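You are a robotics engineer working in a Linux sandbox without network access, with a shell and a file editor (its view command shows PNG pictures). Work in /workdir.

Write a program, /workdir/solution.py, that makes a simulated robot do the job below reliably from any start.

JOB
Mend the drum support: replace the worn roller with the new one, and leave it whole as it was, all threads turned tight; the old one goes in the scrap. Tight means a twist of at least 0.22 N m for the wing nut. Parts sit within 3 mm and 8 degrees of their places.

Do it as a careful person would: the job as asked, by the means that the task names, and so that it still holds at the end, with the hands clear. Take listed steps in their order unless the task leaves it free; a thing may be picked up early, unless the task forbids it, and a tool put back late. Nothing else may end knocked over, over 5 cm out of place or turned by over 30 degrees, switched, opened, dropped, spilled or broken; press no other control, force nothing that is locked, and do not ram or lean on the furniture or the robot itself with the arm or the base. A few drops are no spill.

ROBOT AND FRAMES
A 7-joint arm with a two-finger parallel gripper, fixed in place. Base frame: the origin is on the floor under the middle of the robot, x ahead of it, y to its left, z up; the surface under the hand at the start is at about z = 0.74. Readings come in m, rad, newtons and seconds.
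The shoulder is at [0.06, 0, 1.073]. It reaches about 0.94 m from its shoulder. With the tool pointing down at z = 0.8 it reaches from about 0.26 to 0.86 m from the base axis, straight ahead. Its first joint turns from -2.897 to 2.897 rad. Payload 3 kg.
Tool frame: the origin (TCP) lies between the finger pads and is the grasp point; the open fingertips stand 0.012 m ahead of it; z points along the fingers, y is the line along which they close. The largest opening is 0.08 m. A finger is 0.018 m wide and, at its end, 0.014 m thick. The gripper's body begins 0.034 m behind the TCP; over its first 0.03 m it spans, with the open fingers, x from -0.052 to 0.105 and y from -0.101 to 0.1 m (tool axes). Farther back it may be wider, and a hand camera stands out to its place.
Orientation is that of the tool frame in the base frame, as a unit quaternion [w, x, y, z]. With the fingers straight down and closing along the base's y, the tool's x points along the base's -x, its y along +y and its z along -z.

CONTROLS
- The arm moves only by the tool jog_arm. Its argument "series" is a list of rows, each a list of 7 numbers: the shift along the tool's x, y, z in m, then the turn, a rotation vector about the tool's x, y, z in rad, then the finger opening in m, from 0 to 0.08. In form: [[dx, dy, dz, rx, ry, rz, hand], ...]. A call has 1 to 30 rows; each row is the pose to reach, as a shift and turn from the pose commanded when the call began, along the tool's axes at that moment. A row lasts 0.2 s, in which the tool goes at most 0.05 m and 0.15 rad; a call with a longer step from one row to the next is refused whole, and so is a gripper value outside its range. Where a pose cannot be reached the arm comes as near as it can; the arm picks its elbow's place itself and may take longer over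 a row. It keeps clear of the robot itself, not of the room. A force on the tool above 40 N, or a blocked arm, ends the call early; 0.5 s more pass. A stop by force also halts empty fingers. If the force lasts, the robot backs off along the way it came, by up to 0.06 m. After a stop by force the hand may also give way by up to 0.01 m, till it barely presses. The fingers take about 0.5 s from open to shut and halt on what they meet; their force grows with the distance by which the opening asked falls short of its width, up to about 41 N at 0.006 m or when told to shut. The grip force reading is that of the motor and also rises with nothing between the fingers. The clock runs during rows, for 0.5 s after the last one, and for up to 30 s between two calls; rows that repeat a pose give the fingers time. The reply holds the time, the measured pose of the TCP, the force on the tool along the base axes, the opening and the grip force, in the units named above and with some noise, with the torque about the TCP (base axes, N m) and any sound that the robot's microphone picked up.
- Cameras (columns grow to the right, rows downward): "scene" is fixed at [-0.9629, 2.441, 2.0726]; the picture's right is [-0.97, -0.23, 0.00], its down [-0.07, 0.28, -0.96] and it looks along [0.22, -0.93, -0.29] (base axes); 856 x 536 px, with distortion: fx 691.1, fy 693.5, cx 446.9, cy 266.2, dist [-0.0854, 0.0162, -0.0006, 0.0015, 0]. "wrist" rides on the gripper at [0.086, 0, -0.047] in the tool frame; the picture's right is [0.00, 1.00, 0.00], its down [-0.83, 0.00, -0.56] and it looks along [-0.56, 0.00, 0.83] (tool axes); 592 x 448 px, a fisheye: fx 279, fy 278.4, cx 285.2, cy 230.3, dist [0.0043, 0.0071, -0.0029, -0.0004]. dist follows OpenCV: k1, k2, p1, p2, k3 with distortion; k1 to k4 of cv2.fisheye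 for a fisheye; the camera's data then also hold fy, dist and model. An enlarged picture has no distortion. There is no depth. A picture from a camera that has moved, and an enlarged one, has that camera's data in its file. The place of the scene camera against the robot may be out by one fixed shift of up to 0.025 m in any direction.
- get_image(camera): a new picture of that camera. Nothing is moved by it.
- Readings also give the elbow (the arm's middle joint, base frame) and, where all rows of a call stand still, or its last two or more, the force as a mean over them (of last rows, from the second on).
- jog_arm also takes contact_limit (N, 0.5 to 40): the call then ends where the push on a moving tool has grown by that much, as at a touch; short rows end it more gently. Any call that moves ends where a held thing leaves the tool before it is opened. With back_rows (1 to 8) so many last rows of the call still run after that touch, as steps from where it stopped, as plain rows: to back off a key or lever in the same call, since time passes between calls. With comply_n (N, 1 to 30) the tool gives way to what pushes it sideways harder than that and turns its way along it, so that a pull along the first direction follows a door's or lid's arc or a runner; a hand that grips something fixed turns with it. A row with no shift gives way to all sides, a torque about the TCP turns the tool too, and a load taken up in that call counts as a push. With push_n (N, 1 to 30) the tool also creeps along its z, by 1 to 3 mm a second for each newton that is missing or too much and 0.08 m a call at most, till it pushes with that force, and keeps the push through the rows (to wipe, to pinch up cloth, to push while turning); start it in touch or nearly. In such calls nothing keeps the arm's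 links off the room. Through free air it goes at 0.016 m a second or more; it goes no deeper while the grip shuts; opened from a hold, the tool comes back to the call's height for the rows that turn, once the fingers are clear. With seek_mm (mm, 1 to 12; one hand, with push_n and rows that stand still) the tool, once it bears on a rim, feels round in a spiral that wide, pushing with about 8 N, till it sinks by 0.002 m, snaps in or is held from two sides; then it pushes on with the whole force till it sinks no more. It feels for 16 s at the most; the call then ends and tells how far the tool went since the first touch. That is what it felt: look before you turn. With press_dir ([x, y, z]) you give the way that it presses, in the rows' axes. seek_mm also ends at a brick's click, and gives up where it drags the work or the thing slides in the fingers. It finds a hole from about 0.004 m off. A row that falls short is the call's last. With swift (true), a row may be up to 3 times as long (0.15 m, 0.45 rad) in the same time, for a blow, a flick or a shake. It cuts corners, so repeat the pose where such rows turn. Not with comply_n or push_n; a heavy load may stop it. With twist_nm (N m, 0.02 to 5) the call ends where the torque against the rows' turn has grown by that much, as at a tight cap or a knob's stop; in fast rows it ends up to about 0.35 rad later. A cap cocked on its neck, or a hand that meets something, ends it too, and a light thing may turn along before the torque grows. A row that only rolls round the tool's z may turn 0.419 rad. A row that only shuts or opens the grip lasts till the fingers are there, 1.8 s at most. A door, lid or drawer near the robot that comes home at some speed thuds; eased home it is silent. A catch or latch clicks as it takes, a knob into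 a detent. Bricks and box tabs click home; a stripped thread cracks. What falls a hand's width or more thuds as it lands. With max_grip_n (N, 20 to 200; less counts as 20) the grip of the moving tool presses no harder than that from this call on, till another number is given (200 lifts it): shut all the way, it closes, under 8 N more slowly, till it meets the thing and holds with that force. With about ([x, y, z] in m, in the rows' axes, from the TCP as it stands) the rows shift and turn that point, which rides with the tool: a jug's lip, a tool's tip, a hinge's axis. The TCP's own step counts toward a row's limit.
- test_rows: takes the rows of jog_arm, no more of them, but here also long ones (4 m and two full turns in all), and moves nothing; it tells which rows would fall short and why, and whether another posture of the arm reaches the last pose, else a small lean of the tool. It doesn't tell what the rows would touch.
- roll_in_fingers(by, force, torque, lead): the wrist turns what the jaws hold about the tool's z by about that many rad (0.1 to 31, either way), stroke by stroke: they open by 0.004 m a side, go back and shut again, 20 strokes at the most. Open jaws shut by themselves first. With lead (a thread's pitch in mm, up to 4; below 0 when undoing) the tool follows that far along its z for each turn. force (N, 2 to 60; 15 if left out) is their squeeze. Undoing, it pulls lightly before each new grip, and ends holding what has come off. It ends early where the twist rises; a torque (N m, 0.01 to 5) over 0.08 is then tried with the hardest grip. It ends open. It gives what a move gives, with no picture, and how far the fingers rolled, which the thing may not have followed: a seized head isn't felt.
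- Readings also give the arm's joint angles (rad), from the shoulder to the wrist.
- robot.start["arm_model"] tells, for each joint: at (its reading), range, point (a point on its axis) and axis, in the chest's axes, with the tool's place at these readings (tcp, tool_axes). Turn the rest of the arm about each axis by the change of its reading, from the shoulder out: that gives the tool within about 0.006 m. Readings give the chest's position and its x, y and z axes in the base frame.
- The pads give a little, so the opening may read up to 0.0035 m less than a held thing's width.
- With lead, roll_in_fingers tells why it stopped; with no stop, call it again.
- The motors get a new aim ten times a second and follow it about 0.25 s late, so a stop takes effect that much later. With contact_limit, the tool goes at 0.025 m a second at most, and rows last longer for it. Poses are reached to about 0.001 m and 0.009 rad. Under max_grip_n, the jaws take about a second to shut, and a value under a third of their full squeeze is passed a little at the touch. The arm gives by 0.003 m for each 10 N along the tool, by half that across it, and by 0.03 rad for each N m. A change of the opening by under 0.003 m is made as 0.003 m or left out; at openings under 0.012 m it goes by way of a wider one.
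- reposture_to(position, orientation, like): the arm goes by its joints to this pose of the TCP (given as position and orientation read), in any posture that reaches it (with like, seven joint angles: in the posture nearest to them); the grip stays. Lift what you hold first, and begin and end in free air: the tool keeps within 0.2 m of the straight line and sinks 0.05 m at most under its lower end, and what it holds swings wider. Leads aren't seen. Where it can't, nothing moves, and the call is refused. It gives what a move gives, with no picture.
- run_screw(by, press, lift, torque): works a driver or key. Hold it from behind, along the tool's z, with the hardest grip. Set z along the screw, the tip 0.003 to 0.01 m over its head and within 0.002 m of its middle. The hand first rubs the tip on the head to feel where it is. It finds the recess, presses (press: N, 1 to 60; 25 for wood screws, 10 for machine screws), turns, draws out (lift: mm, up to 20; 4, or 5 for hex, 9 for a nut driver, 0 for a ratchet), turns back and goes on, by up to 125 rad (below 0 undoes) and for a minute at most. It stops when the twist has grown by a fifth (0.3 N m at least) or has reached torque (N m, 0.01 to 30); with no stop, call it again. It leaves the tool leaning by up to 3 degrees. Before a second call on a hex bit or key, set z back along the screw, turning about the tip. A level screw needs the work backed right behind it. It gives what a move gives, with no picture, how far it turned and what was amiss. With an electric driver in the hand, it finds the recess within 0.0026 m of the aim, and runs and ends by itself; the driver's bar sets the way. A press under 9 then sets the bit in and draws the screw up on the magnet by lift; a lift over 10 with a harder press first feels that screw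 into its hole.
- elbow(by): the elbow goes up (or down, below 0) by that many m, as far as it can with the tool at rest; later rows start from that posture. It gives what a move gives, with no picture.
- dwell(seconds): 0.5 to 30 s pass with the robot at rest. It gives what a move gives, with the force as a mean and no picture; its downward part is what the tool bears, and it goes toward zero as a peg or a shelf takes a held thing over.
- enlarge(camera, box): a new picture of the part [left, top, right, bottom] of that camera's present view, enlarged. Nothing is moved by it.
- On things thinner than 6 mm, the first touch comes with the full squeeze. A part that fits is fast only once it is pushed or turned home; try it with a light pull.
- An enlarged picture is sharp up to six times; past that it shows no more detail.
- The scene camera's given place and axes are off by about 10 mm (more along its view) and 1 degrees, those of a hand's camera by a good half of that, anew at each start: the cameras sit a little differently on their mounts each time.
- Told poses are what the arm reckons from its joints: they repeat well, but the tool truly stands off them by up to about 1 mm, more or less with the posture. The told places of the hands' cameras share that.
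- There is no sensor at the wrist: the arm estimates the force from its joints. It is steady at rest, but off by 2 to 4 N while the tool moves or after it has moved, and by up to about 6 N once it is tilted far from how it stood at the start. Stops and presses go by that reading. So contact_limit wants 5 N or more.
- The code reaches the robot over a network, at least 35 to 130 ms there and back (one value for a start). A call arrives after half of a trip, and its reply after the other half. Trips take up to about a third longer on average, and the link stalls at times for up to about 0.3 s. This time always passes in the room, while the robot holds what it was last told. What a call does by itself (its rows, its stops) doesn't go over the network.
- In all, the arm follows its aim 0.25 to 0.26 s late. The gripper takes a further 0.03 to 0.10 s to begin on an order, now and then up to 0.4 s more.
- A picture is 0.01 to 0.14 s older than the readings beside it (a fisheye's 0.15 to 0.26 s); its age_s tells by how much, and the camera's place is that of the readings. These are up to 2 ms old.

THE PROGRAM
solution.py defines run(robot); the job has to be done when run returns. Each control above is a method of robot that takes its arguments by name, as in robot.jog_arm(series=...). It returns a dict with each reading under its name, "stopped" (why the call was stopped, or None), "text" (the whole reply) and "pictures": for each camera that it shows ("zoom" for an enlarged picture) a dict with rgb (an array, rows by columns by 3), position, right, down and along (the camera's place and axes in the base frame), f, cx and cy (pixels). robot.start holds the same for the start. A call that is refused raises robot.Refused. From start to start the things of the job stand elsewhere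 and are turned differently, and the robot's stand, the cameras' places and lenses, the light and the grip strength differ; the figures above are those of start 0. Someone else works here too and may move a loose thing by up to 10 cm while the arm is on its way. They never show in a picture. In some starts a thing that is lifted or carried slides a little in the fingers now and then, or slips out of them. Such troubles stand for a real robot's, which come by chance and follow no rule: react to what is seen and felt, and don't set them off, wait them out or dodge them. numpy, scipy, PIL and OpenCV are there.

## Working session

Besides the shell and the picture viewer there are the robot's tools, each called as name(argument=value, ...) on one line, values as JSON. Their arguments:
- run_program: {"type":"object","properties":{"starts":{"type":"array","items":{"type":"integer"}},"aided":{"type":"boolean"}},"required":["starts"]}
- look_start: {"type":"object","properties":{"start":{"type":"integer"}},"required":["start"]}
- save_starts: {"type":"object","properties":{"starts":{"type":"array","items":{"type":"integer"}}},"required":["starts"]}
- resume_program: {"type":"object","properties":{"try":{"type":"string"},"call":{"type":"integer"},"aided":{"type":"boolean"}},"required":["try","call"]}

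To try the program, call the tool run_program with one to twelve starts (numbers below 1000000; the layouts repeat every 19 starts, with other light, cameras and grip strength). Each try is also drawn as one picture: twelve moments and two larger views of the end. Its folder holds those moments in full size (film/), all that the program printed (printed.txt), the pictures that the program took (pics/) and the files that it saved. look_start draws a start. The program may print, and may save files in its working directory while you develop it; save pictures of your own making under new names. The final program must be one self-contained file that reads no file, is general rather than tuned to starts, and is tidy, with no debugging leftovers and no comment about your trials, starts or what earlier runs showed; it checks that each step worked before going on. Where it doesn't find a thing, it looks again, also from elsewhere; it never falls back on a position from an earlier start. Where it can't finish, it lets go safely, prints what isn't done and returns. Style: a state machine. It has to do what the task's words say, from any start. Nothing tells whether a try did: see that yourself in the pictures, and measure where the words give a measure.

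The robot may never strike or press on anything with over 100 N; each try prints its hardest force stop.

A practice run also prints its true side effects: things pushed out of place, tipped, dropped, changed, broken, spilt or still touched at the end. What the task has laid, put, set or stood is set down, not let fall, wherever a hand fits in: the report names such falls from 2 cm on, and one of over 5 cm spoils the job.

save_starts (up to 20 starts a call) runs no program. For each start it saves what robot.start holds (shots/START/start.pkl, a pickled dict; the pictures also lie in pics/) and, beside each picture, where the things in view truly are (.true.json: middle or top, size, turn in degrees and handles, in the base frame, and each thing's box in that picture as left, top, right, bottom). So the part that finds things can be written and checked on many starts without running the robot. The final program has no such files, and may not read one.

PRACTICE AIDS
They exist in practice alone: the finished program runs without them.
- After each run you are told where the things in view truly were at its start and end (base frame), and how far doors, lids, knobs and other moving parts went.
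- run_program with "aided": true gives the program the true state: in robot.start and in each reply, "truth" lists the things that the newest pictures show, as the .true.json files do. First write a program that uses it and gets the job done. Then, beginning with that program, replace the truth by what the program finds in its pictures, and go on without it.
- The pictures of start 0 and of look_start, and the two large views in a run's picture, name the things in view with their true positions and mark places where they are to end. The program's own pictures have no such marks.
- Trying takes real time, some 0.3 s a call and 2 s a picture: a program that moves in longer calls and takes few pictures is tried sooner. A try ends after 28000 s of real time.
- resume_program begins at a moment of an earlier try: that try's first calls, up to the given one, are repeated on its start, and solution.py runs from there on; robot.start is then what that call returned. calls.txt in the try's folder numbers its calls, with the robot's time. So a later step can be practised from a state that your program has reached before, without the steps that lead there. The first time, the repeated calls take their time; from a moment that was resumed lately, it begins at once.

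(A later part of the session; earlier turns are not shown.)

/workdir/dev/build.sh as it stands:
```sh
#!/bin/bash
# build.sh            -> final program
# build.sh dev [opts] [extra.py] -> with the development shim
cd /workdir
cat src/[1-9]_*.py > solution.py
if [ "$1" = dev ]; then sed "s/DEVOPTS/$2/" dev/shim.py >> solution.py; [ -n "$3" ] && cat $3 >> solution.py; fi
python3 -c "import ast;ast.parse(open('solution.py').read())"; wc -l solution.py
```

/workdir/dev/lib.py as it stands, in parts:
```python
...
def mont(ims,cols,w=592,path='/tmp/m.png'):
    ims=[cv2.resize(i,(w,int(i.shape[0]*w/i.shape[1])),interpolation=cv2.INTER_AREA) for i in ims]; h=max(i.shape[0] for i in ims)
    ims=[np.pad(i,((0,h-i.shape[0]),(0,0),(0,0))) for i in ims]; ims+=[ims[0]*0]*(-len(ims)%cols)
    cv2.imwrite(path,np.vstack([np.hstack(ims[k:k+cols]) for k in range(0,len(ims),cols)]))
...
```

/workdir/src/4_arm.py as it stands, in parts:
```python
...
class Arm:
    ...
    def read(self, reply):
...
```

```bash
cd /workdir; cat dev/sum.py dev/fin.py dev/lib.py dev/g3.py dev/shim.py dev/inj_drop.py
```

```text
#!/usr/bin/env python3
# dev/sum.py run [part]: what followed each mishap; false sightings are only counted
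import sys,re
L=open(f'/workdir/runs/{sys.argv[1]}/trace.txt').read().split('\n'); want=sys.argv[2] if len(sys.argv)>2 else ''
on=False; out=[]; bad=[]; part=''; call=''
for l in L:
    m=re.match(r'([a-z_]+)_(\w+) call (\d+)',l)
    if m:
        part,call=m.group(2),m.group(3)
        if m.group(1)=='next_step': on=False
        if on and m.group(1) in('pick','next_step') and bad: out.append(f'   ({len(bad)} other, max {max(bad)})'); bad=[]
    if want not in part: continue
    if 'INJECTED' in l: on=True; out.append(f'DROP {part} call {call} z{l.split()[-1]}'); bad=[]
    elif 'MISHAP' in l and 'INJECTED' not in prev: on=True; out.append(f' {l[7:]} @{call}')
    elif on and 'confirm' in l:
        m=re.search(r'confirm (\S+) .*?\[(.*?)\] yaw(\S+) tilt(\S+) e\[(.*?)\].*ttilt(\S+)',l)
        if m and (max(abs(float(x)) for x in m.group(5).split())<4 or float(m.group(1))>.6): out.append(f'  {m.group(1)} [{" ".join(m.group(2).split())}] y{m.group(3)} t{m.group(4)}/{m.group(6)} e{max(abs(float(x)) for x in m.group(5).split())}'+(f' after {len(bad)} max {max(bad)}' if bad else '')); bad=[]
        else: bad.append(float(l.split()[1]))
    elif on and l.startswith('  held'): out[-1]+=' |'+l[6:].replace('pitch','p').replace('level','l')
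    prev=l
print('\n'.join(out))
#!/usr/bin/env python3
# dev/fin.py NNN: per run, lowest confirm share, worst error of the last confirms, twists, grips, slips
import sys,re,glob
for d in sorted(glob.glob(f'/workdir/runs/{sys.argv[1]}_*'),key=lambda d:int(d.split('start')[1])):
    L=open(d+'/trace.txt').read().split('\n'); last={}; sh=[]; tw=[]; sl=[]; st=''; extra=0; seek=0
    for l in L:
        m=re.match(r'([a-z_]+_\w+) call',l)
        if m: st=m.group(1)
        m=re.search(r'confirm (\S+) (.*?) \[(.*?)\] yaw(\S+) tilt(\S+) e\[(.*?)\] dyaw(\S+) ttilt(\S+)',l)
        if m: last[m.group(2)]=(max(abs(float(x)) for x in m.group(6).split()),float(m.group(8))); sh.append((float(m.group(1)),m.group(2).split()[0]))
        if l.startswith('  twist'): tw.append(l.split()[1])
        if 'left the tool' in l: sl.append(st+'@'+re.search(r'p\[.*?, .*?, (.*?)\]',l).group(1))
        if 'seek_mm' in l: seek+=1
    print(d.split('_')[-1],'low',sorted(sh)[:2],'tw',' '.join(tw),'seek',seek,'err',' '.join(f'{k[:2]}{v[0]}/{v[1]:.0f}' for k,v in last.items()),sl or '')
import pickle,glob,json,time,sys,os,re
for _f in sorted(glob.glob('/workdir/src/[1-9]_*.py')): exec(compile(open(_f).read(),_f,'exec'))
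def loadv(f,err=None,gap=None):
    P=pickle.load(open(f,'rb')); T=np.eye(4); T[:3,:3]=P['R']; T[:3,3]=P['tcp']
    v=View(P,P.get('err',np.eye(4)) if err is None else err); v.fingers=[(hand(round(1000*P.get('gap',gap or 0.08))),T)]; v.truth=P.get('truth'); v.tool=T; return v
def truestation(v):
    w=[t for t in v.truth if t['name']=='worn roller'][0]
    return flat([*w['centre'][:2],.74],math.radians(w['yaw']+90))
NAMES={'wing nut':(NUT,.012),'shaft brace':(BRACE,.005),'triangle clip':(CLIP,.004),'roller':(ROLLER,.012),'worn roller':(ROLLER,.012),'scrap tray':(TRAY,.014)}
def truepose(t):
    k,h=NAMES[t['name']]; T=flat([*t['centre'][:2],t['centre'][2]-h],math.radians(t['yaw']+90))
    if k is CLIP: T=T@pose((-.003,0,0))
    return k,T
def draw(v,targets,others=(),zoom=1,col=(0,255,255)):
    im=cv2.resize(v.rgb[...,::-1],None,fx=zoom,fy=zoom,interpolation=cv2.INTER_CUBIC)
    for sh,T in targets:
        i=v.edges(sh,T,list(targets)+list(others))
        for p in v.project(apply(T,sh.points[i])):
            if abs(p).max()<5000: cv2.circle(im,(int(((p[0]+.5)*zoom-.5)*16),int(((p[1]+.5)*zoom-.5)*16)),12,col,-1,cv2.LINE_AA,4)
    return im
def mont(ims,cols,w=592,path='/tmp/m.png'):
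    ims=[cv2.resize(i,(w,int(i.shape[0]*w/i.shape[1])),interpolation=cv2.INTER_AREA) for i in ims]; h=max(i.shape[0] for i in ims)
    ims=[np.pad(i,((0,h-i.shape[0]),(0,0),(0,0))) for i in ims]; ims+=[ims[0]*0]*(-len(ims)%cols)
    cv2.imwrite(path,np.vstack([np.hstack(ims[k:k+cols]) for k in range(0,len(ims),cols)]))
class _Cam: pass
def mkscene(st,on=('worn','clip','brace')):
    sc=Scene(_Cam()); sc.station=st; sc.plate=st@inv(STATIONS[0]); sound=sc.plate@STATIONS[1]
    sc.fixed=[(PLATE,sc.plate),(POSTS,st),(POSTS,sound)]+[(s,sound@T) for s,T in SEATS.items()]
    for n in on: p=getattr(sc,n); p.pose,p.lost=st@SEATS[p.shape],False
    return sc
exec(open('/workdir/dev/lib.py').read())
st=flat((.66,-.03,.74),0)
def show(sc,part,name):
    part.lost=False; part.seat=st@SEATS[part.shape]; t=time.time()
    fl=max(TABLE,lowest(part.shape,part.pose)); O=list(makeshift_grips(part,fl,[])); t1=time.time()-t
    g=easiest(sc,part,O)
    if g is None: print(name,len(O),'NONE',round(time.time()-t,1)); return
    T=part.pose@g.tool; c=[o[0] for o in O if o[2] is g][0]; lean,h=lean_and_heading(T)
    print(f'{name}: n{len(O)} {t1:.1f}/{time.time()-t:.1f}s cost{c:.1f} w{g.width*1e3:.1f} op{g.opening*1e3:.0f} pitch{lean@T[:3,1]/DEG:.0f} turn{wrist_turn(T)/DEG:.0f} level{g.level_pitch/DEG:.0f} stand{g.standing()[0]:.1f}@{g.standing()[1]/DEG:.0f} tip{(lowest(hand(0),T)-fl)*1e3:.1f} tcp{(g.tool[:3,3]*1e3).round()}')
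def lie(part,turn,xy,z,yaw):
    T=pose(turn=np.multiply(turn,DEG)); T=shifted(T,-apply(T,part.shape.middle)*(1,1,0)-lowest(part.shape,T)*UP); part.pose=flat((*xy,z),yaw*DEG)@T
sc=mkscene(st); sc.table=type('T',(),{'room':lambda s,p:1,'overlap':lambda s,b:0})(); n=sc.nut
st=flat((.61,-.03,.74),0); sc=mkscene(st,('worn','clip')); sc.table=type('T',(),{'room':lambda s,p:1,'overlap':lambda s,b:0})(); p=sc.brace
for u,v,yaw in eval(sys.argv[1]):
    lie(p,(0,0,0),(.61+u*MM,-.03+v*MM),.7434,yaw); show(sc,p,f'{u} {v} {yaw}')


# ================= development shim (not part of the final program) =================
import pickle, re, os
OPT = dict(DEVOPTS)
_LOG = open('trace.txt', 'w')
def _log(*a): print(*a, file=_LOG, flush=True)
_NAMES={'wing nut':(NUT,.012),'shaft brace':(BRACE,.005),'triangle clip':(CLIP,.004),'roller':(ROLLER,.012),'worn roller':(ROLLER,.012),'scrap tray':(TRAY,.014)}
class _Robot:
    def __init__(s, r): s.r=r; s.start=r.start; s.Refused=r.Refused; s.n=0; s.truth=r.start.get('truth') or []; s.k=0; s.tag=''; s.t=0; s.j3=0; s.j=0
    def __getattr__(s, name):
        def f(**kw):
            rep=getattr(s.r,name)(**kw); s.n+=1; s.truth=rep.get('truth') or s.truth; s.t=rep.get('time_s',s.t)
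            if rep.get('pictures'):
                P=list(rep['pictures'].values())[0]; s.k+=1; A=s.job.arm
                if OPT.get('save',1):
                    pickle.dump(dict(P,tcp=A.pose[:3,3],R=A.pose[:3,:3],gap=A.gap,truth=rep.get('truth'),err=s.job.camera.error),open(f'{s.k:03d}_{s.tag}.pkl','wb'))
                _log(f'      pic {s.k} call {s.n}')
            else:
                s.j=rep['joint angles']
                if abs(s.j[2])>OPT.get('j3',1.3) and abs(s.j[2])>s.j3+.15 or OPT.get('joints'): _log('  JOINTS',s.n,s.j,rep['position'],rep['elbow'])
                s.j3=max(abs(s.j[2]),s.j3-.02)
                opts={k:v for k,v in kw.items() if k not in('series','max_grip_n')}; heard=re.findall(r'heard[^\n]*',rep['text'])
                if opts or rep['stopped'] or heard or 'out of reach' in rep['text'] or OPT.get('all'):
                    _log(f"      #{s.n} t{s.t} {opts} p{rep['position']} F{rep['force']} T{rep['wrist_torque'][2]} gap{rep['finger_gap']} {(rep['stopped'] or '')[:50]} {heard} {'REACH' if 'out of reach' in rep['text'] else ''}")
            return rep
        return f
def _err(R, thing, T):
    c=apply(T,thing.shape.middle+(np.array([.0005,0,0]) if thing.shape is CLIP else 0))
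    L=[t for t in R.truth if t['name'] in _NAMES and _NAMES[t['name']][0] is thing.shape]
    s=f"{thing.name} {c.round(4)} yaw{yaw_of(T)/DEG:.0f} tilt{tilt_of(T)/DEG:.1f}"
    if L:
        t=min(L,key=lambda t:np.linalg.norm(c-t['centre'])); s+=f" e{((c-t['centre'])*1000).round(1)} dyaw{wrap(yaw_of(T)/DEG-t['yaw']-90,thing.rests[0][1]):.1f} ttilt{t['tilt']}"
    return s
def run(robot):
    R=_Robot(robot); job=Job(R); R.job=job; sc=job.scene
    def wrapm(obj,name,after=None,before=None):
        f=getattr(obj,name)
        def g(*a,**k):
            if before: before(*a)
            r=f(*a,**k)
            if after: after(r,*a)
            return r
        setattr(obj,name,g)
    for st in State:
        if st is not State.END:
            def before(st=st):
                R.tag=st.name.lower()+('_'+job.part.name.split()[0] if job.steps else ''); _log(f'{R.tag} call {R.n} t{R.t} p{job.arm.pose[:3,3].round(4)} gap{job.arm.gap} push{job.arm.push:.1f}')
            wrapm(job,st.name.lower(),before=before)
    wrapm(job,'recover',before=lambda m:_log('MISHAP',m))
    wrapm(sc,'measure_station',lambda r:_log('  station',r,sc.station[:3,3].round(4),round(yaw_of(sc.station)/DEG,2),'cam',(sc.camera.error[:3,3]*1000).round(1),(rotvec(sc.camera.error)/DEG).round(2),[t['centre'] for t in R.truth if t['name']=='worn roller']))
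    wrapm(sc,'confirm',lambda r,th,g:_log('  confirm',round(r[0],2),_err(R,th,r[1]) if r[1] is not None else ('NONE',g[:3,3].round(3))))
    wrapm(sc,'matches',lambda r,th,v,st,rad,*a:_log('    match',rad,[f'{q:.2f} '+_err(R,th,T) for q,T in r[:2]]))
    wrapm(sc,'look_round',before=lambda th,p,r,*a:_log('   round',p[:2].round(3),r))
    wrapm(job,'pick',lambda r:_log('  held',round(job.grip.width,4),job.grip.regular,'pitch',round(lean_and_heading(job.arm.aim)[0]@job.arm.aim[:3,1]/DEG),'level',round(job.grip.level_pitch/DEG),'gap',job.arm.gap))
    _w=globals()['warmth']
    def w(*a):
        r=_w(*a); R.q[-1:]=[R.q[-1]+1j*round(r,2)] if R.q else []; return r
    globals()['warmth']=w
    _ref=globals()['refine']
    def ref(*a,**k):
        T,q=_ref(*a,**k); R.q.append(round(float(q),2)); return T,q
    R.q=[]; globals()['refine']=ref
    for o,n in((sc,'confirm'),(sc,'matches'),(job,'see_grip'),(sc,'measure_station'),(sc,'find_support')):
        def aft(r,*a):
            if R.q: _log('      q',sorted(R.q,key=lambda q:-q.real)[:6] if len(R.q)>18 else R.q); R.q=[]
        wrapm(o,n,aft)
    def g0(): R.g0=job.grip.tool.copy()
    def g1(r):
        d=inv(job.grip.tool)[:3,3]-inv(R.g0)[:3,3]
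        _log('  grip',(d*1000).round(1),(rotvec(inv(job.grip.tool)@R.g0)/DEG).round(1),_err(R,job.part,job.arm.pose@inv(job.grip.tool)))
    wrapm(job,'see_grip',g1,g0)
    wrapm(job.arm,'resisting_twist',lambda r:_log('  twist',round(r,2),[t['yaw'] for t in R.truth if t['name']=='wing nut']))
    wrapm(job.arm,'untwist',lambda r:_log('  UNTWIST',R.j,job.arm.pose[:3,3].round(3)))
    if 'INJECT' in globals(): INJECT(job,R,wrapm)
    job.run()
    print('calls',R.n,'pics',R.k,'t',R.t)
def INJECT(job,R,wrapm):
    rng=np.random.default_rng(int(abs(R.start['position'][0])*1e4)+OPT.get('seed',0)); count={}; flag=[False]; N=OPT.get('drops',{})
    def before(tool):
        key=(job.part.name,job.goal)
        if job.grip.regular and count.get(key,0)<N.get(job.part.name.split()[0],0): flag[0]=key
    wrapm(job,'carry',before=before,after=lambda r,t:flag.__setitem__(0,False))
    real=R.__getattr__('jog_arm')
    def jog(**kw):
        rows=kw['series']
        if flag[0] and math.hypot(*rows[-1][:2])>.06:
            count[flag[0]]=count.get(flag[0],0)+1; flag[0]=False; job.widths_tried=[]; job.mishaps=0
            k=int(rng.integers(1,len(rows)-1)); rows=[r[:6]+[min(.08,job.arm.gap+.012) if i>=k else 0] for i,r in enumerate(rows[:k+2])]
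            real(series=rows); rep=real(series=[[0]*7]); _log('INJECTED DROP at',rep['position']); return dict(rep,stopped='the held thing left the tool')
        return real(**kw)
    R.jog_arm=jog
```

```bash
cd /workdir && dev/build.sh && cp solution.py dev/baseline1.py && (python3 -m pyflakes solution.py 2>&1 | head); awk 'length>120' solution.py | wc -l; tail -5 solution.py
```

```text
1666 solution.py
python3.13: No module named pyflakes
2
        print(f"Stopped, as {reason}. Not done: {'; '.join(left) or 'moving the hand clear'}.")


def run(robot):
    Job(robot).run()
```

run_program(starts=[100,101,102,103,104,105,106,107,108,109], aided=false)

```text
start 100: the program ran to its end; ended at 724 s after 478 calls; force stops 0; side effects: none; picture: runs/029_start100/film.png
truly, at the start (base frame, m): roller middle [0.61, 0.03, 0.764], turned -90.0 degrees; shaft brace middle [0.635, 0.03, 0.795], turned -90.0 degrees; roller middle [0.539, -0.312, 0.752], turned -163.0 degrees; shaft brace middle [0.635, -0.13, 0.795], turned -90.0 degrees; triangle clip middle [0.613, 0.03, 0.78], turned -90.0 degrees; wing nut middle [0.61, 0.03, 0.805], turned -90.0 degrees; triangle clip middle [0.613, -0.13, 0.78], turned -90.0 degrees; wing nut middle [0.61, -0.13, 0.805], turned -90.0 degrees; worn roller middle [0.61, -0.13, 0.764], turned -90.0 degrees; scrap top [0.61, 0.23, 0.744], turned -90.0 degrees; scrap tray middle [0.61, 0.23, 0.754], turned -90.0 degrees; leaflet middle [0.822, 0.004, 0.873], turned -94.0 degrees
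truly, at the end (base frame, m): roller middle [0.61, 0.03, 0.764], turned -90.0 degrees; shaft brace middle [0.635, 0.03, 0.795], turned -90.0 degrees; roller middle [0.61, -0.13, 0.764], turned -149.0 degrees; shaft brace middle [0.635, -0.131, 0.795], turned -90.0 degrees; triangle clip middle [0.613, 0.03, 0.78], turned -90.0 degrees; wing nut middle [0.61, 0.03, 0.805], turned -90.0 degrees; triangle clip middle [0.613, -0.13, 0.78], turned -89.0 degrees; wing nut middle [0.61, -0.13, 0.805], turned 78.0 degrees; worn roller middle [0.61, 0.23, 0.756], turned -30.0 degrees; scrap top [0.611, 0.23, 0.744], turned -90.0 degrees; scrap tray middle [0.611, 0.23, 0.754], turned -90.0 degrees; leaflet middle [0.822, 0.004, 0.873], turned -94.0 degrees; drum belt carton middle [0.95, 0.42, 0.785], turned -87.0 degrees
The new roller is fitted and made fast; the worn one is in the scrap tray.

start 101: the program ran to its end; ended at 3165 s after 1628 calls; force stops 0; side effects: none; picture: runs/029_start101/film.png
truly, at the start (base frame, m): roller middle [0.66, 0.13, 0.764], turned -90.0 degrees; shaft brace middle [0.685, 0.13, 0.795], turned -90.0 degrees; roller middle [0.494, -0.162, 0.752], turned -90.0 degrees; shaft brace middle [0.685, -0.03, 0.795], turned -90.0 degrees; triangle clip middle [0.663, 0.13, 0.78], turned -90.0 degrees; wing nut middle [0.66, 0.13, 0.805], turned -90.0 degrees; triangle clip middle [0.663, -0.03, 0.78], turned -90.0 degrees; wing nut middle [0.66, -0.03, 0.805], turned -90.0 degrees; worn roller middle [0.66, -0.03, 0.764], turned -90.0 degrees; scrap top [0.66, 0.33, 0.744], turned -90.0 degrees; scrap tray middle [0.66, 0.33, 0.754], turned -90.0 degrees
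truly, at the end (base frame, m): roller middle [0.66, 0.13, 0.764], turned -90.0 degrees; shaft brace middle [0.685, 0.13, 0.795], turned -90.0 degrees; roller middle [0.66, -0.03, 0.764], turned -100.0 degrees; shaft brace middle [0.686, -0.03, 0.795], turned -90.0 degrees; triangle clip middle [0.663, 0.13, 0.78], turned -90.0 degrees; wing nut middle [0.66, 0.13, 0.805], turned -90.0 degrees; triangle clip middle [0.663, -0.03, 0.78], turned -90.0 degrees; wing nut middle [0.66, -0.03, 0.805], turned 74.0 degrees; worn roller middle [0.66, 0.33, 0.756], turned -45.0 degrees; scrap top [0.661, 0.33, 0.744], turned -90.0 degrees; scrap tray middle [0.661, 0.33, 0.754], turned -90.0 degrees; drum belt carton middle [1.0, 0.52, 0.785], turned -87.0 degrees; leaflet middle [0.99, 0.075, 0.873], turned -85.0 degrees
brace: it has slipped out of the fingers
brace: it has slipped out of the fingers
new roller: it is not where it was
The new roller is fitted and made fast; the worn one is in the scrap tray.

start 102: the program ran to its end; ended at 733 s after 524 calls; force stops 0; side effects: none; picture: runs/029_start102/film.png
truly, at the start (base frame, m): roller middle [0.66, 0.13, 0.764], turned -90.0 degrees; shaft brace middle [0.685, 0.13, 0.795], turned -90.0 degrees; roller middle [0.74, -0.193, 0.752], turned -155.0 degrees; shaft brace middle [0.685, -0.03, 0.795], turned -90.0 degrees; triangle clip middle [0.663, 0.13, 0.78], turned -90.0 degrees; wing nut middle [0.66, 0.13, 0.805], turned -90.0 degrees; triangle clip middle [0.663, -0.03, 0.78], turned -90.0 degrees; wing nut middle [0.66, -0.03, 0.805], turned -90.0 degrees; worn roller middle [0.66, -0.03, 0.764], turned -90.0 degrees; scrap top [0.66, 0.33, 0.744], turned -90.0 degrees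; scrap tray middle [0.66, 0.33, 0.754], turned -90.0 degrees
truly, at the end (base frame, m): roller middle [0.66, 0.13, 0.764], turned -90.0 degrees; shaft brace middle [0.685, 0.13, 0.795], turned -90.0 degrees; roller middle [0.66, -0.03, 0.764], turned -143.0 degrees; shaft brace middle [0.685, -0.03, 0.795], turned -91.0 degrees; triangle clip middle [0.663, 0.13, 0.78], turned -90.0 degrees; wing nut middle [0.66, 0.13, 0.805], turned -90.0 degrees; triangle clip middle [0.663, -0.03, 0.78], turned -90.0 degrees; wing nut middle [0.66, -0.03, 0.805], turned 77.0 degrees; worn roller middle [0.66, 0.329, 0.756], turned -45.0 degrees; scrap top [0.66, 0.33, 0.744], turned -90.0 degrees; scrap tray middle [0.66, 0.33, 0.754], turned -90.0 degrees; drum belt carton middle [1.0, 0.52, 0.785], turned -87.0 degrees
The new roller is fitted and made fast; the worn one is in the scrap tray.

start 103: the program ran to its end; ended at 828 s after 555 calls; force stops 0; side effects: none; picture: runs/029_start103/film.png
truly, at the start (base frame, m): roller middle [0.516, 0.559, 0.764], turned -45.0 degrees; shaft brace middle [0.534, 0.576, 0.795], turned -45.0 degrees; roller middle [0.539, 0.311, 0.752], turned 24.0 degrees; shaft brace middle [0.647, 0.463, 0.795], turned -45.0 degrees; triangle clip middle [0.518, 0.56, 0.78], turned -45.0 degrees; wing nut middle [0.516, 0.559, 0.805], turned -45.0 degrees; triangle clip middle [0.631, 0.447, 0.78], turned -45.0 degrees; wing nut middle [0.629, 0.445, 0.805], turned -45.0 degrees; worn roller middle [0.629, 0.445, 0.764], turned -45.0 degrees; scrap top [0.375, 0.7, 0.744], turned -45.0 degrees
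truly, at the end (base frame, m): roller middle [0.516, 0.559, 0.764], turned -45.0 degrees; shaft brace middle [0.534, 0.576, 0.795], turned -45.0 degrees; roller middle [0.629, 0.445, 0.764], turned 38.0 degrees; shaft brace middle [0.647, 0.464, 0.795], turned -46.0 degrees; triangle clip middle [0.518, 0.56, 0.78], turned -45.0 degrees; wing nut middle [0.516, 0.559, 0.805], turned -45.0 degrees; triangle clip middle [0.63, 0.443, 0.78], turned 15.0 degrees; wing nut middle [0.629, 0.445, 0.805], turned 127.0 degrees; worn roller middle [0.375, 0.7, 0.756], turned -45.0 degrees; scrap top [0.375, 0.701, 0.744], turned -45.0 degrees; scrap tray middle [0.375, 0.701, 0.754], turned -45.0 degrees; leaflet middle [0.774, 0.723, 0.873], turned -49.0 degrees
clip: it has slipped out of the fingers
wing nut: it is not where it was
wing nut: it has slipped out of the fingers
The new roller is fitted and made fast; the worn one is in the scrap tray.

start 104: the program ran to its end; ended at 718 s after 491 calls; force stops 0; side effects: none; picture: runs/029_start104/film.png
truly, at the start (base frame, m): roller middle [0.481, 0.523, 0.764], turned -45.0 degrees; shaft brace middle [0.498, 0.541, 0.795], turned -45.0 degrees; roller middle [0.651, 0.249, 0.752], turned 122.0 degrees; shaft brace middle [0.612, 0.428, 0.795], turned -45.0 degrees; triangle clip middle [0.483, 0.525, 0.78], turned -45.0 degrees; wing nut middle [0.481, 0.523, 0.805], turned -45.0 degrees; triangle clip middle [0.596, 0.412, 0.78], turned -45.0 degrees; wing nut middle [0.594, 0.41, 0.805], turned -45.0 degrees; worn roller middle [0.594, 0.41, 0.764], turned -45.0 degrees; scrap top [0.339, 0.665, 0.744], turned -45.0 degrees
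truly, at the end (base frame, m): roller middle [0.481, 0.523, 0.764], turned -45.0 degrees; shaft brace middle [0.498, 0.541, 0.795], turned -45.0 degrees; roller middle [0.594, 0.41, 0.764], turned 138.0 degrees; shaft brace middle [0.611, 0.427, 0.795], turned -45.0 degrees; triangle clip middle [0.483, 0.525, 0.78], turned -45.0 degrees; wing nut middle [0.481, 0.523, 0.805], turned -45.0 degrees; triangle clip middle [0.596, 0.412, 0.78], turned -45.0 degrees; wing nut middle [0.594, 0.41, 0.805], turned 138.0 degrees; worn roller middle [0.34, 0.665, 0.756], turned -30.0 degrees; scrap top [0.339, 0.665, 0.744], turned -45.0 degrees; scrap tray middle [0.339, 0.665, 0.754], turned -45.0 degrees; drum belt carton middle [0.445, 1.04, 0.785], turned -42.0 degrees; leaflet middle [0.745, 0.646, 0.873], turned -45.0 degrees
The new roller is fitted and made fast; the worn one is in the scrap tray.

start 105: the program ran to its end; ended at 744 s after 509 calls; force stops 0; side effects: none; picture: runs/029_start105/film.png
truly, at the start (base frame, m): roller middle [0.66, -0.02, 0.764], turned -90.0 degrees; shaft brace middle [0.685, -0.02, 0.795], turned -90.0 degrees; roller middle [0.467, -0.205, 0.752], turned 132.0 degrees; shaft brace middle [0.685, -0.18, 0.795], turned -90.0 degrees; triangle clip middle [0.663, -0.02, 0.78], turned -90.0 degrees; wing nut middle [0.66, -0.02, 0.805], turned -90.0 degrees; triangle clip middle [0.662, -0.18, 0.78], turned -90.0 degrees; wing nut middle [0.66, -0.18, 0.805], turned -90.0 degrees; worn roller middle [0.66, -0.18, 0.764], turned -90.0 degrees; scrap top [0.66, 0.18, 0.744], turned -90.0 degrees; scrap tray middle [0.66, 0.18, 0.754], turned -90.0 degrees
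truly, at the end (base frame, m): roller middle [0.66, -0.02, 0.764], turned -90.0 degrees; shaft brace middle [0.685, -0.02, 0.795], turned -90.0 degrees; roller middle [0.66, -0.18, 0.764], turned 149.0 degrees; shaft brace middle [0.685, -0.18, 0.795], turned -90.0 degrees; triangle clip middle [0.663, -0.02, 0.78], turned -90.0 degrees; wing nut middle [0.66, -0.02, 0.805], turned -90.0 degrees; triangle clip middle [0.662, -0.18, 0.78], turned -90.0 degrees; wing nut middle [0.66, -0.18, 0.805], turned 90.0 degrees; worn roller middle [0.657, 0.18, 0.756], turned -75.0 degrees; scrap top [0.66, 0.18, 0.744], turned -90.0 degrees; scrap tray middle [0.66, 0.18, 0.754], turned -90.0 degrees; leaflet middle [0.951, -0.083, 0.873], turned -106.0 degrees; drum belt carton middle [1.0, 0.37, 0.785], turned -87.0 degrees
new roller: it is not where it was
The new roller is fitted and made fast; the worn one is in the scrap tray.

start 106: the program ran to its end; ended at 1039 s after 636 calls; force stops 0; side effects: none; picture: runs/029_start106/film.png
truly, at the start (base frame, m): roller middle [0.375, 0.629, 0.764], turned -45.0 degrees; shaft brace middle [0.392, 0.647, 0.795], turned -45.0 degrees; roller middle [0.591, 0.421, 0.752], turned 172.0 degrees; shaft brace middle [0.506, 0.534, 0.795], turned -45.0 degrees; triangle clip middle [0.377, 0.631, 0.78], turned -45.0 degrees; wing nut middle [0.375, 0.629, 0.805], turned -45.0 degrees; triangle clip middle [0.49, 0.518, 0.78], turned -45.0 degrees; wing nut middle [0.488, 0.516, 0.805], turned -45.0 degrees; worn roller middle [0.488, 0.516, 0.764], turned -45.0 degrees; scrap top [0.233, 0.771, 0.744], turned -45.0 degrees
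truly, at the end (base frame, m): roller middle [0.375, 0.629, 0.764], turned -45.0 degrees; shaft brace middle [0.392, 0.647, 0.795], turned -45.0 degrees; roller middle [0.488, 0.516, 0.764], turned 174.0 degrees; shaft brace middle [0.506, 0.534, 0.795], turned -45.0 degrees; triangle clip middle [0.377, 0.631, 0.78], turned -45.0 degrees; wing nut middle [0.375, 0.629, 0.805], turned -45.0 degrees; triangle clip middle [0.49, 0.518, 0.78], turned -46.0 degrees; wing nut middle [0.488, 0.516, 0.805], turned 136.0 degrees; worn roller middle [0.233, 0.77, 0.756], turned 0.0 degrees; scrap top [0.233, 0.771, 0.744], turned -45.0 degrees; scrap tray middle [0.233, 0.771, 0.754], turned -45.0 degrees; leaflet middle [0.575, 0.745, 0.873], turned -39.0 degrees
brace: it has slipped out of the fingers
brace: it has slipped out of the fingers
The new roller is fitted and made fast; the worn one is in the scrap tray.

start 107: the program ran to its end; ended at 740 s after 491 calls; force stops 0; side effects: none; picture: runs/029_start107/film.png
truly, at the start (base frame, m): roller middle [0.445, 0.559, 0.764], turned -45.0 degrees; shaft brace middle [0.463, 0.576, 0.795], turned -45.0 degrees; roller middle [0.419, 0.441, 0.752], turned -109.0 degrees; shaft brace middle [0.576, 0.463, 0.795], turned -45.0 degrees; triangle clip middle [0.447, 0.561, 0.78], turned -45.0 degrees; wing nut middle [0.445, 0.559, 0.805], turned -45.0 degrees; triangle clip middle [0.56, 0.447, 0.78], turned -45.0 degrees; wing nut middle [0.559, 0.446, 0.805], turned -45.0 degrees; worn roller middle [0.559, 0.446, 0.764], turned -45.0 degrees; scrap top [0.304, 0.7, 0.744], turned -45.0 degrees
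truly, at the end (base frame, m): roller middle [0.445, 0.559, 0.764], turned -45.0 degrees; shaft brace middle [0.463, 0.576, 0.795], turned -45.0 degrees; roller middle [0.558, 0.445, 0.764], turned -109.0 degrees; shaft brace middle [0.577, 0.463, 0.795], turned -45.0 degrees; triangle clip middle [0.447, 0.561, 0.78], turned -45.0 degrees; wing nut middle [0.445, 0.559, 0.805], turned -45.0 degrees; triangle clip middle [0.56, 0.447, 0.78], turned -45.0 degrees; wing nut middle [0.559, 0.446, 0.805], turned 138.0 degrees; worn roller middle [0.304, 0.701, 0.756], turned 0.0 degrees; scrap top [0.304, 0.701, 0.744], turned -45.0 degrees; scrap tray middle [0.304, 0.701, 0.754], turned -45.0 degrees; leaflet middle [0.694, 0.757, 0.873], turned -46.0 degrees; drum belt carton middle [0.41, 1.075, 0.785], turned -42.0 degrees
The new roller is fitted and made fast; the worn one is in the scrap tray.

start 108: the program ran to its end; ended at 756 s after 516 calls; force stops 0; side effects: none; picture: runs/029_start108/film.png
truly, at the start (base frame, m): roller middle [0.516, 0.629, 0.764], turned -45.0 degrees; shaft brace middle [0.534, 0.647, 0.795], turned -45.0 degrees; roller middle [0.721, 0.396, 0.752], turned 51.0 degrees; shaft brace middle [0.647, 0.534, 0.795], turned -45.0 degrees; triangle clip middle [0.518, 0.631, 0.78], turned -45.0 degrees; wing nut middle [0.516, 0.629, 0.805], turned -45.0 degrees; triangle clip middle [0.631, 0.518, 0.78], turned -45.0 degrees; wing nut middle [0.629, 0.516, 0.805], turned -45.0 degrees; worn roller middle [0.629, 0.516, 0.764], turned -45.0 degrees; scrap top [0.375, 0.771, 0.744], turned -45.0 degrees
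truly, at the end (base frame, m): roller middle [0.516, 0.629, 0.764], turned -45.0 degrees; shaft brace middle [0.534, 0.647, 0.795], turned -45.0 degrees; roller middle [0.629, 0.516, 0.764], turned 46.0 degrees; shaft brace middle [0.647, 0.534, 0.795], turned -45.0 degrees; triangle clip middle [0.518, 0.631, 0.78], turned -45.0 degrees; wing nut middle [0.516, 0.629, 0.805], turned -45.0 degrees; triangle clip middle [0.631, 0.518, 0.78], turned -45.0 degrees; wing nut middle [0.629, 0.516, 0.805], turned 132.0 degrees; worn roller middle [0.36, 0.756, 0.756], turned -39.0 degrees; scrap top [0.374, 0.77, 0.744], turned -45.0 degrees; scrap tray middle [0.374, 0.77, 0.754], turned -45.0 degrees; leaflet middle [0.72, 0.809, 0.873], turned -33.0 degrees
new roller: it is not where it was
The new roller is fitted and made fast; the worn one is in the scrap tray.

start 109: the program ran to its end; ended at 820 s after 537 calls; force stops 0; side effects: none; picture: runs/029_start109/film.png
truly, at the start (base frame, m): roller middle [0.516, 0.559, 0.764], turned -45.0 degrees; shaft brace middle [0.534, 0.576, 0.795], turned -45.0 degrees; roller middle [0.374, 0.444, 0.752], turned -37.0 degrees; shaft brace middle [0.647, 0.463, 0.795], turned -45.0 degrees; triangle clip middle [0.518, 0.561, 0.78], turned -45.0 degrees; wing nut middle [0.516, 0.559, 0.805], turned -45.0 degrees; triangle clip middle [0.631, 0.447, 0.78], turned -45.0 degrees; wing nut middle [0.629, 0.446, 0.805], turned -45.0 degrees; worn roller middle [0.629, 0.446, 0.764], turned -45.0 degrees; scrap top [0.375, 0.7, 0.744], turned -45.0 degrees
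truly, at the end (base frame, m): roller middle [0.516, 0.559, 0.764], turned -45.0 degrees; shaft brace middle [0.534, 0.576, 0.795], turned -45.0 degrees; roller middle [0.629, 0.445, 0.764], turned -54.0 degrees; shaft brace middle [0.647, 0.463, 0.795], turned -45.0 degrees; triangle clip middle [0.518, 0.561, 0.78], turned -45.0 degrees; wing nut middle [0.516, 0.559, 0.805], turned -45.0 degrees; triangle clip middle [0.631, 0.447, 0.78], turned -44.0 degrees; wing nut middle [0.629, 0.446, 0.805], turned 129.0 degrees; worn roller middle [0.373, 0.698, 0.756], turned -45.0 degrees; scrap top [0.375, 0.7, 0.744], turned -45.0 degrees; scrap tray middle [0.375, 0.7, 0.754], turned -45.0 degrees; leaflet middle [0.755, 0.646, 0.873], turned -44.0 degrees
brace: it is not where it was
wing nut: it has slipped out of the fingers
The new roller is fitted and made fast; the worn one is in the scrap tray.
```

View /workdir/runs/029_start101/film.png

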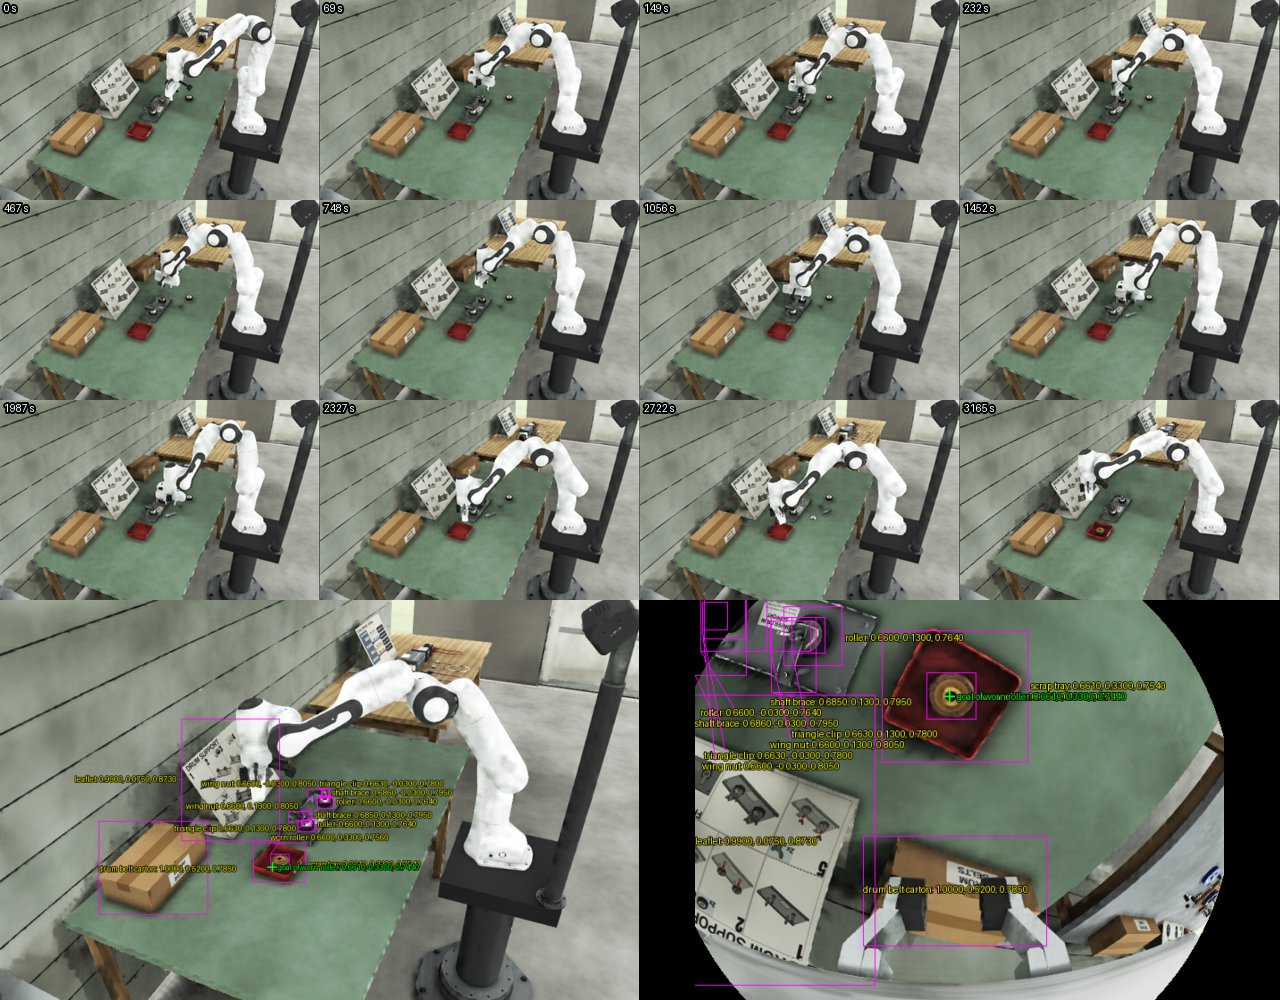

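View /workdir/runs/029_start103/film.png

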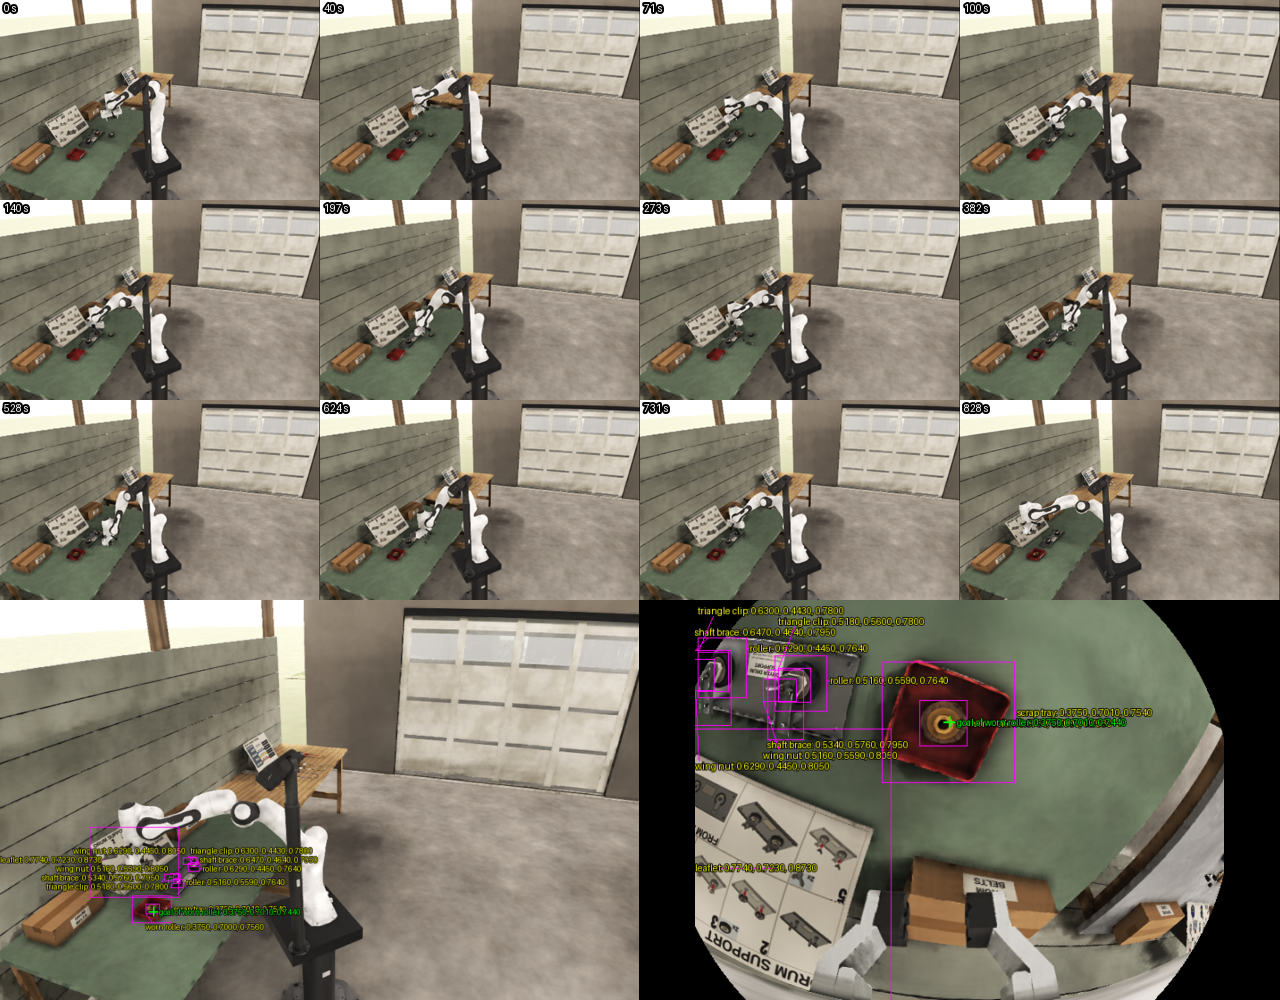

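```bash
cd /workdir; ls runs/029_start101 | head; ls runs/029_start101/pics | wc -l; head -30 runs/029_start101/calls.txt | cut -c1-200; awk 'length>120' solution.py
```

```text
calls.txt
film
film.png
pics
printed.txt
solution.py
882
1 1.6 s jog_arm
2 2.1 s get_image
3 5.9 s jog_arm
4 6.4 s get_image
5 9.1 s enlarge
6 10.9 s jog_arm
7 11.6 s jog_arm
8 12.2 s enlarge
9 15.6 s jog_arm
10 16.1 s enlarge
11 17.7 s jog_arm
12 18.4 s jog_arm
13 19.0 s enlarge
14 22.4 s jog_arm
15 23.1 s jog_arm
16 23.7 s enlarge
17 27.0 s jog_arm
18 27.6 s enlarge
19 29.2 s jog_arm
20 29.9 s jog_arm
21 30.5 s enlarge
22 34.4 s jog_arm
23 35.2 s jog_arm
24 35.7 s get_image
25 39.7 s jog_arm
26 40.4 s jog_arm
27 41.0 s enlarge
28 43.9 s jog_arm
29 44.6 s jog_arm
30 45.2 s get_image
              [[(x0, -y, 3.4), (x1, -y, 3.4), (x1, y, 3.4), (x0, y, 3.4)] for x0, x1, y in ((-32.5, 7.5, 35), (-48.4, 70.9, 150))]
            and outward < 1.2 * apart(tool[:3, 3], SHOULDER) - 0.2 and WRIST_RANGE[0] < wrist_turn(tool) < WRIST_RANGE[1])
```

```bash
cd /workdir && ls runs/029_start101/pics | head -8; cat runs/029_start101/printed.txt; python3 - <<'E'
import re
L=[l.split() for l in open('/workdir/runs/029_start101/calls.txt')]
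# print get_image calls (overviews) and long gaps
k=0
for a,b in zip(L,L[1:]):
    if b[3] in('get_image','reposture_to'): print(b[0],b[1],b[3],end=' | ')
E
ls runs/029_start101/pics | grep png | tr '\n' ' ' | cut -c1-1500
```

```text
000_scene.json
000_scene.png
000_wrist.json
000_wrist.png
002_wrist.json
002_wrist.png
005_wrist.json
005_wrist.png
brace: it has slipped out of the fingers
brace: it has slipped out of the fingers
new roller: it is not where it was
The new roller is fitted and made fast; the worn one is in the scrap tray.
2 2.1 get_image | 4 6.4 get_image | 24 35.7 get_image | 30 45.2 get_image | 32 46.6 get_image | 41 60.7 get_image | 43 62.1 get_image | 159 212.3 get_image | 181 244.1 get_image | 645 1320.7 get_image | 672 1363.5 get_image | 685 1394.2 get_image | 712 1436.0 get_image | 1195 2501.5 get_image | 1223 2543.0 get_image | 1247 2593.1 get_image | 1268 2628.0 get_image | 1280 2651.9 get_image | 1281 2652.6 get_image | 1325 2722.6 get_image | 1361 2771.0 get_image | 1376 2796.5 get_image | 000_scene.png 000_wrist.png 002_wrist.png 005_wrist.png 006_zoom.png 010_zoom.png 012_zoom.png 016_zoom.png 020_zoom.png 022_zoom.png 026_zoom.png 030_wrist.png 034_zoom.png 037_wrist.png 040_wrist.png 044_zoom.png 048_zoom.png 051_wrist.png 054_wrist.png 057_zoom.png 060_zoom.png 1000_zoom.png 1004_zoom.png 1007_zoom.png 1010_zoom.png 1013_zoom.png 1016_zoom.png 1019_zoom.png 1022_zoom.png 1026_zoom.png 1029_zoom.png 1032_zoom.png 1035_zoom.png 1038_zoom.png 1041_zoom.png 1044_zoom.png 1047_zoom.png 1050_zoom.png 1053_zoom.png 1056_zoom.png 1059_zoom.png 1062_zoom.png 1065_zoom.png 1068_zoom.png 1071_zoom.png 1074_zoom.png 1077_zoom.png 1080_zoom.png 1083_zoom.png 1086_zoom.png 1088_zoom.png 1091_zoom.png 1094_zoom.png 1097_zoom.png 1100_zoom.png 1103_zoom.png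 1106_zoom.png 1109_zoom.png 1112_zoom.png 1115_zoom.png 1119_zoom.png 1122_zoom.png 1125_zoom.png 1128_zoom.png 1131_zoom.png 1134_zoom.png 1137_zoom.png 1140_zoom.png 1143_zoom.png 1146_zoom.png 1149_zoom.png 1152_zoom.png 1155_zoom.png 1158_zoom.png 1160_zoom.png 1163_zoom.png 1165_zoom.png 1168_zoom.png 1171_zoom.png 1174_zoom.png 1177_zoom.png 1181_zoom.png 1184_zoom.png 1187_zoom.png 1190_zoom.png 1193_zoom.png 1196_zoom.png 1199_zoom.png 1201_zoom.png 1203_zoom.png 1206_zoom.png 1209_zoom.png 1212_zoom.png 1215_zoom.png 1218_zoom.png 1221_zoom.png 1224_zoom.png 1227_zoom.png 1230_zoom.png 1233_zoom.png 1236_zoom.png 1239_zoom.png 1243_zoom.png 1246_zoom.png 1249_zoom.png 1252_zoom.png 1255_zoom.png 1258_zoom.png 
```

```bash
cd /workdir && python3 - <<'E'
exec(open('/workdir/dev/lib.py').read())
fs=sorted(glob.glob('runs/029_start101/pics/*.png'),key=lambda f:int(os.path.basename(f).split('_')[0]))
idx=[i for i,f in enumerate(fs) if 'wrist' in f]
print([(i,os.path.basename(fs[i])) for i in idx])
i0=[i for i in idx if int(os.path.basename(fs[i]).split('_')[0])>190][:3]
print(i0)
s=i0[1] if len(i0)>1 else i0[0]
ims=[]
for f in fs[s-4:s+16]:
    im=cv2.imread(f); im=cv2.resize(im,(300,300)); cv2.putText(im,os.path.basename(f),(5,15),0,.5,(0,255,255),1); ims.append(im)
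mont(ims,5,300)
E
```

```text
[(1, '000_wrist.png'), (2, '002_wrist.png'), (3, '005_wrist.png'), (11, '030_wrist.png'), (13, '037_wrist.png'), (14, '040_wrist.png'), (17, '051_wrist.png'), (18, '054_wrist.png'), (24, '189_wrist.png'), (29, '213_wrist.png'), (189, '707_wrist.png'), (194, '734_wrist.png'), (199, '748_wrist.png'), (204, '775_wrist.png'), (371, '1269_wrist.png'), (376, '1297_wrist.png'), (384, '1322_wrist.png'), (388, '1343_wrist.png'), (392, '1355_wrist.png'), (393, '1356_wrist.png'), (401, '1401_wrist.png'), (410, '1437_wrist.png'), (415, '1452_wrist.png')]
[29, 189, 194]
```

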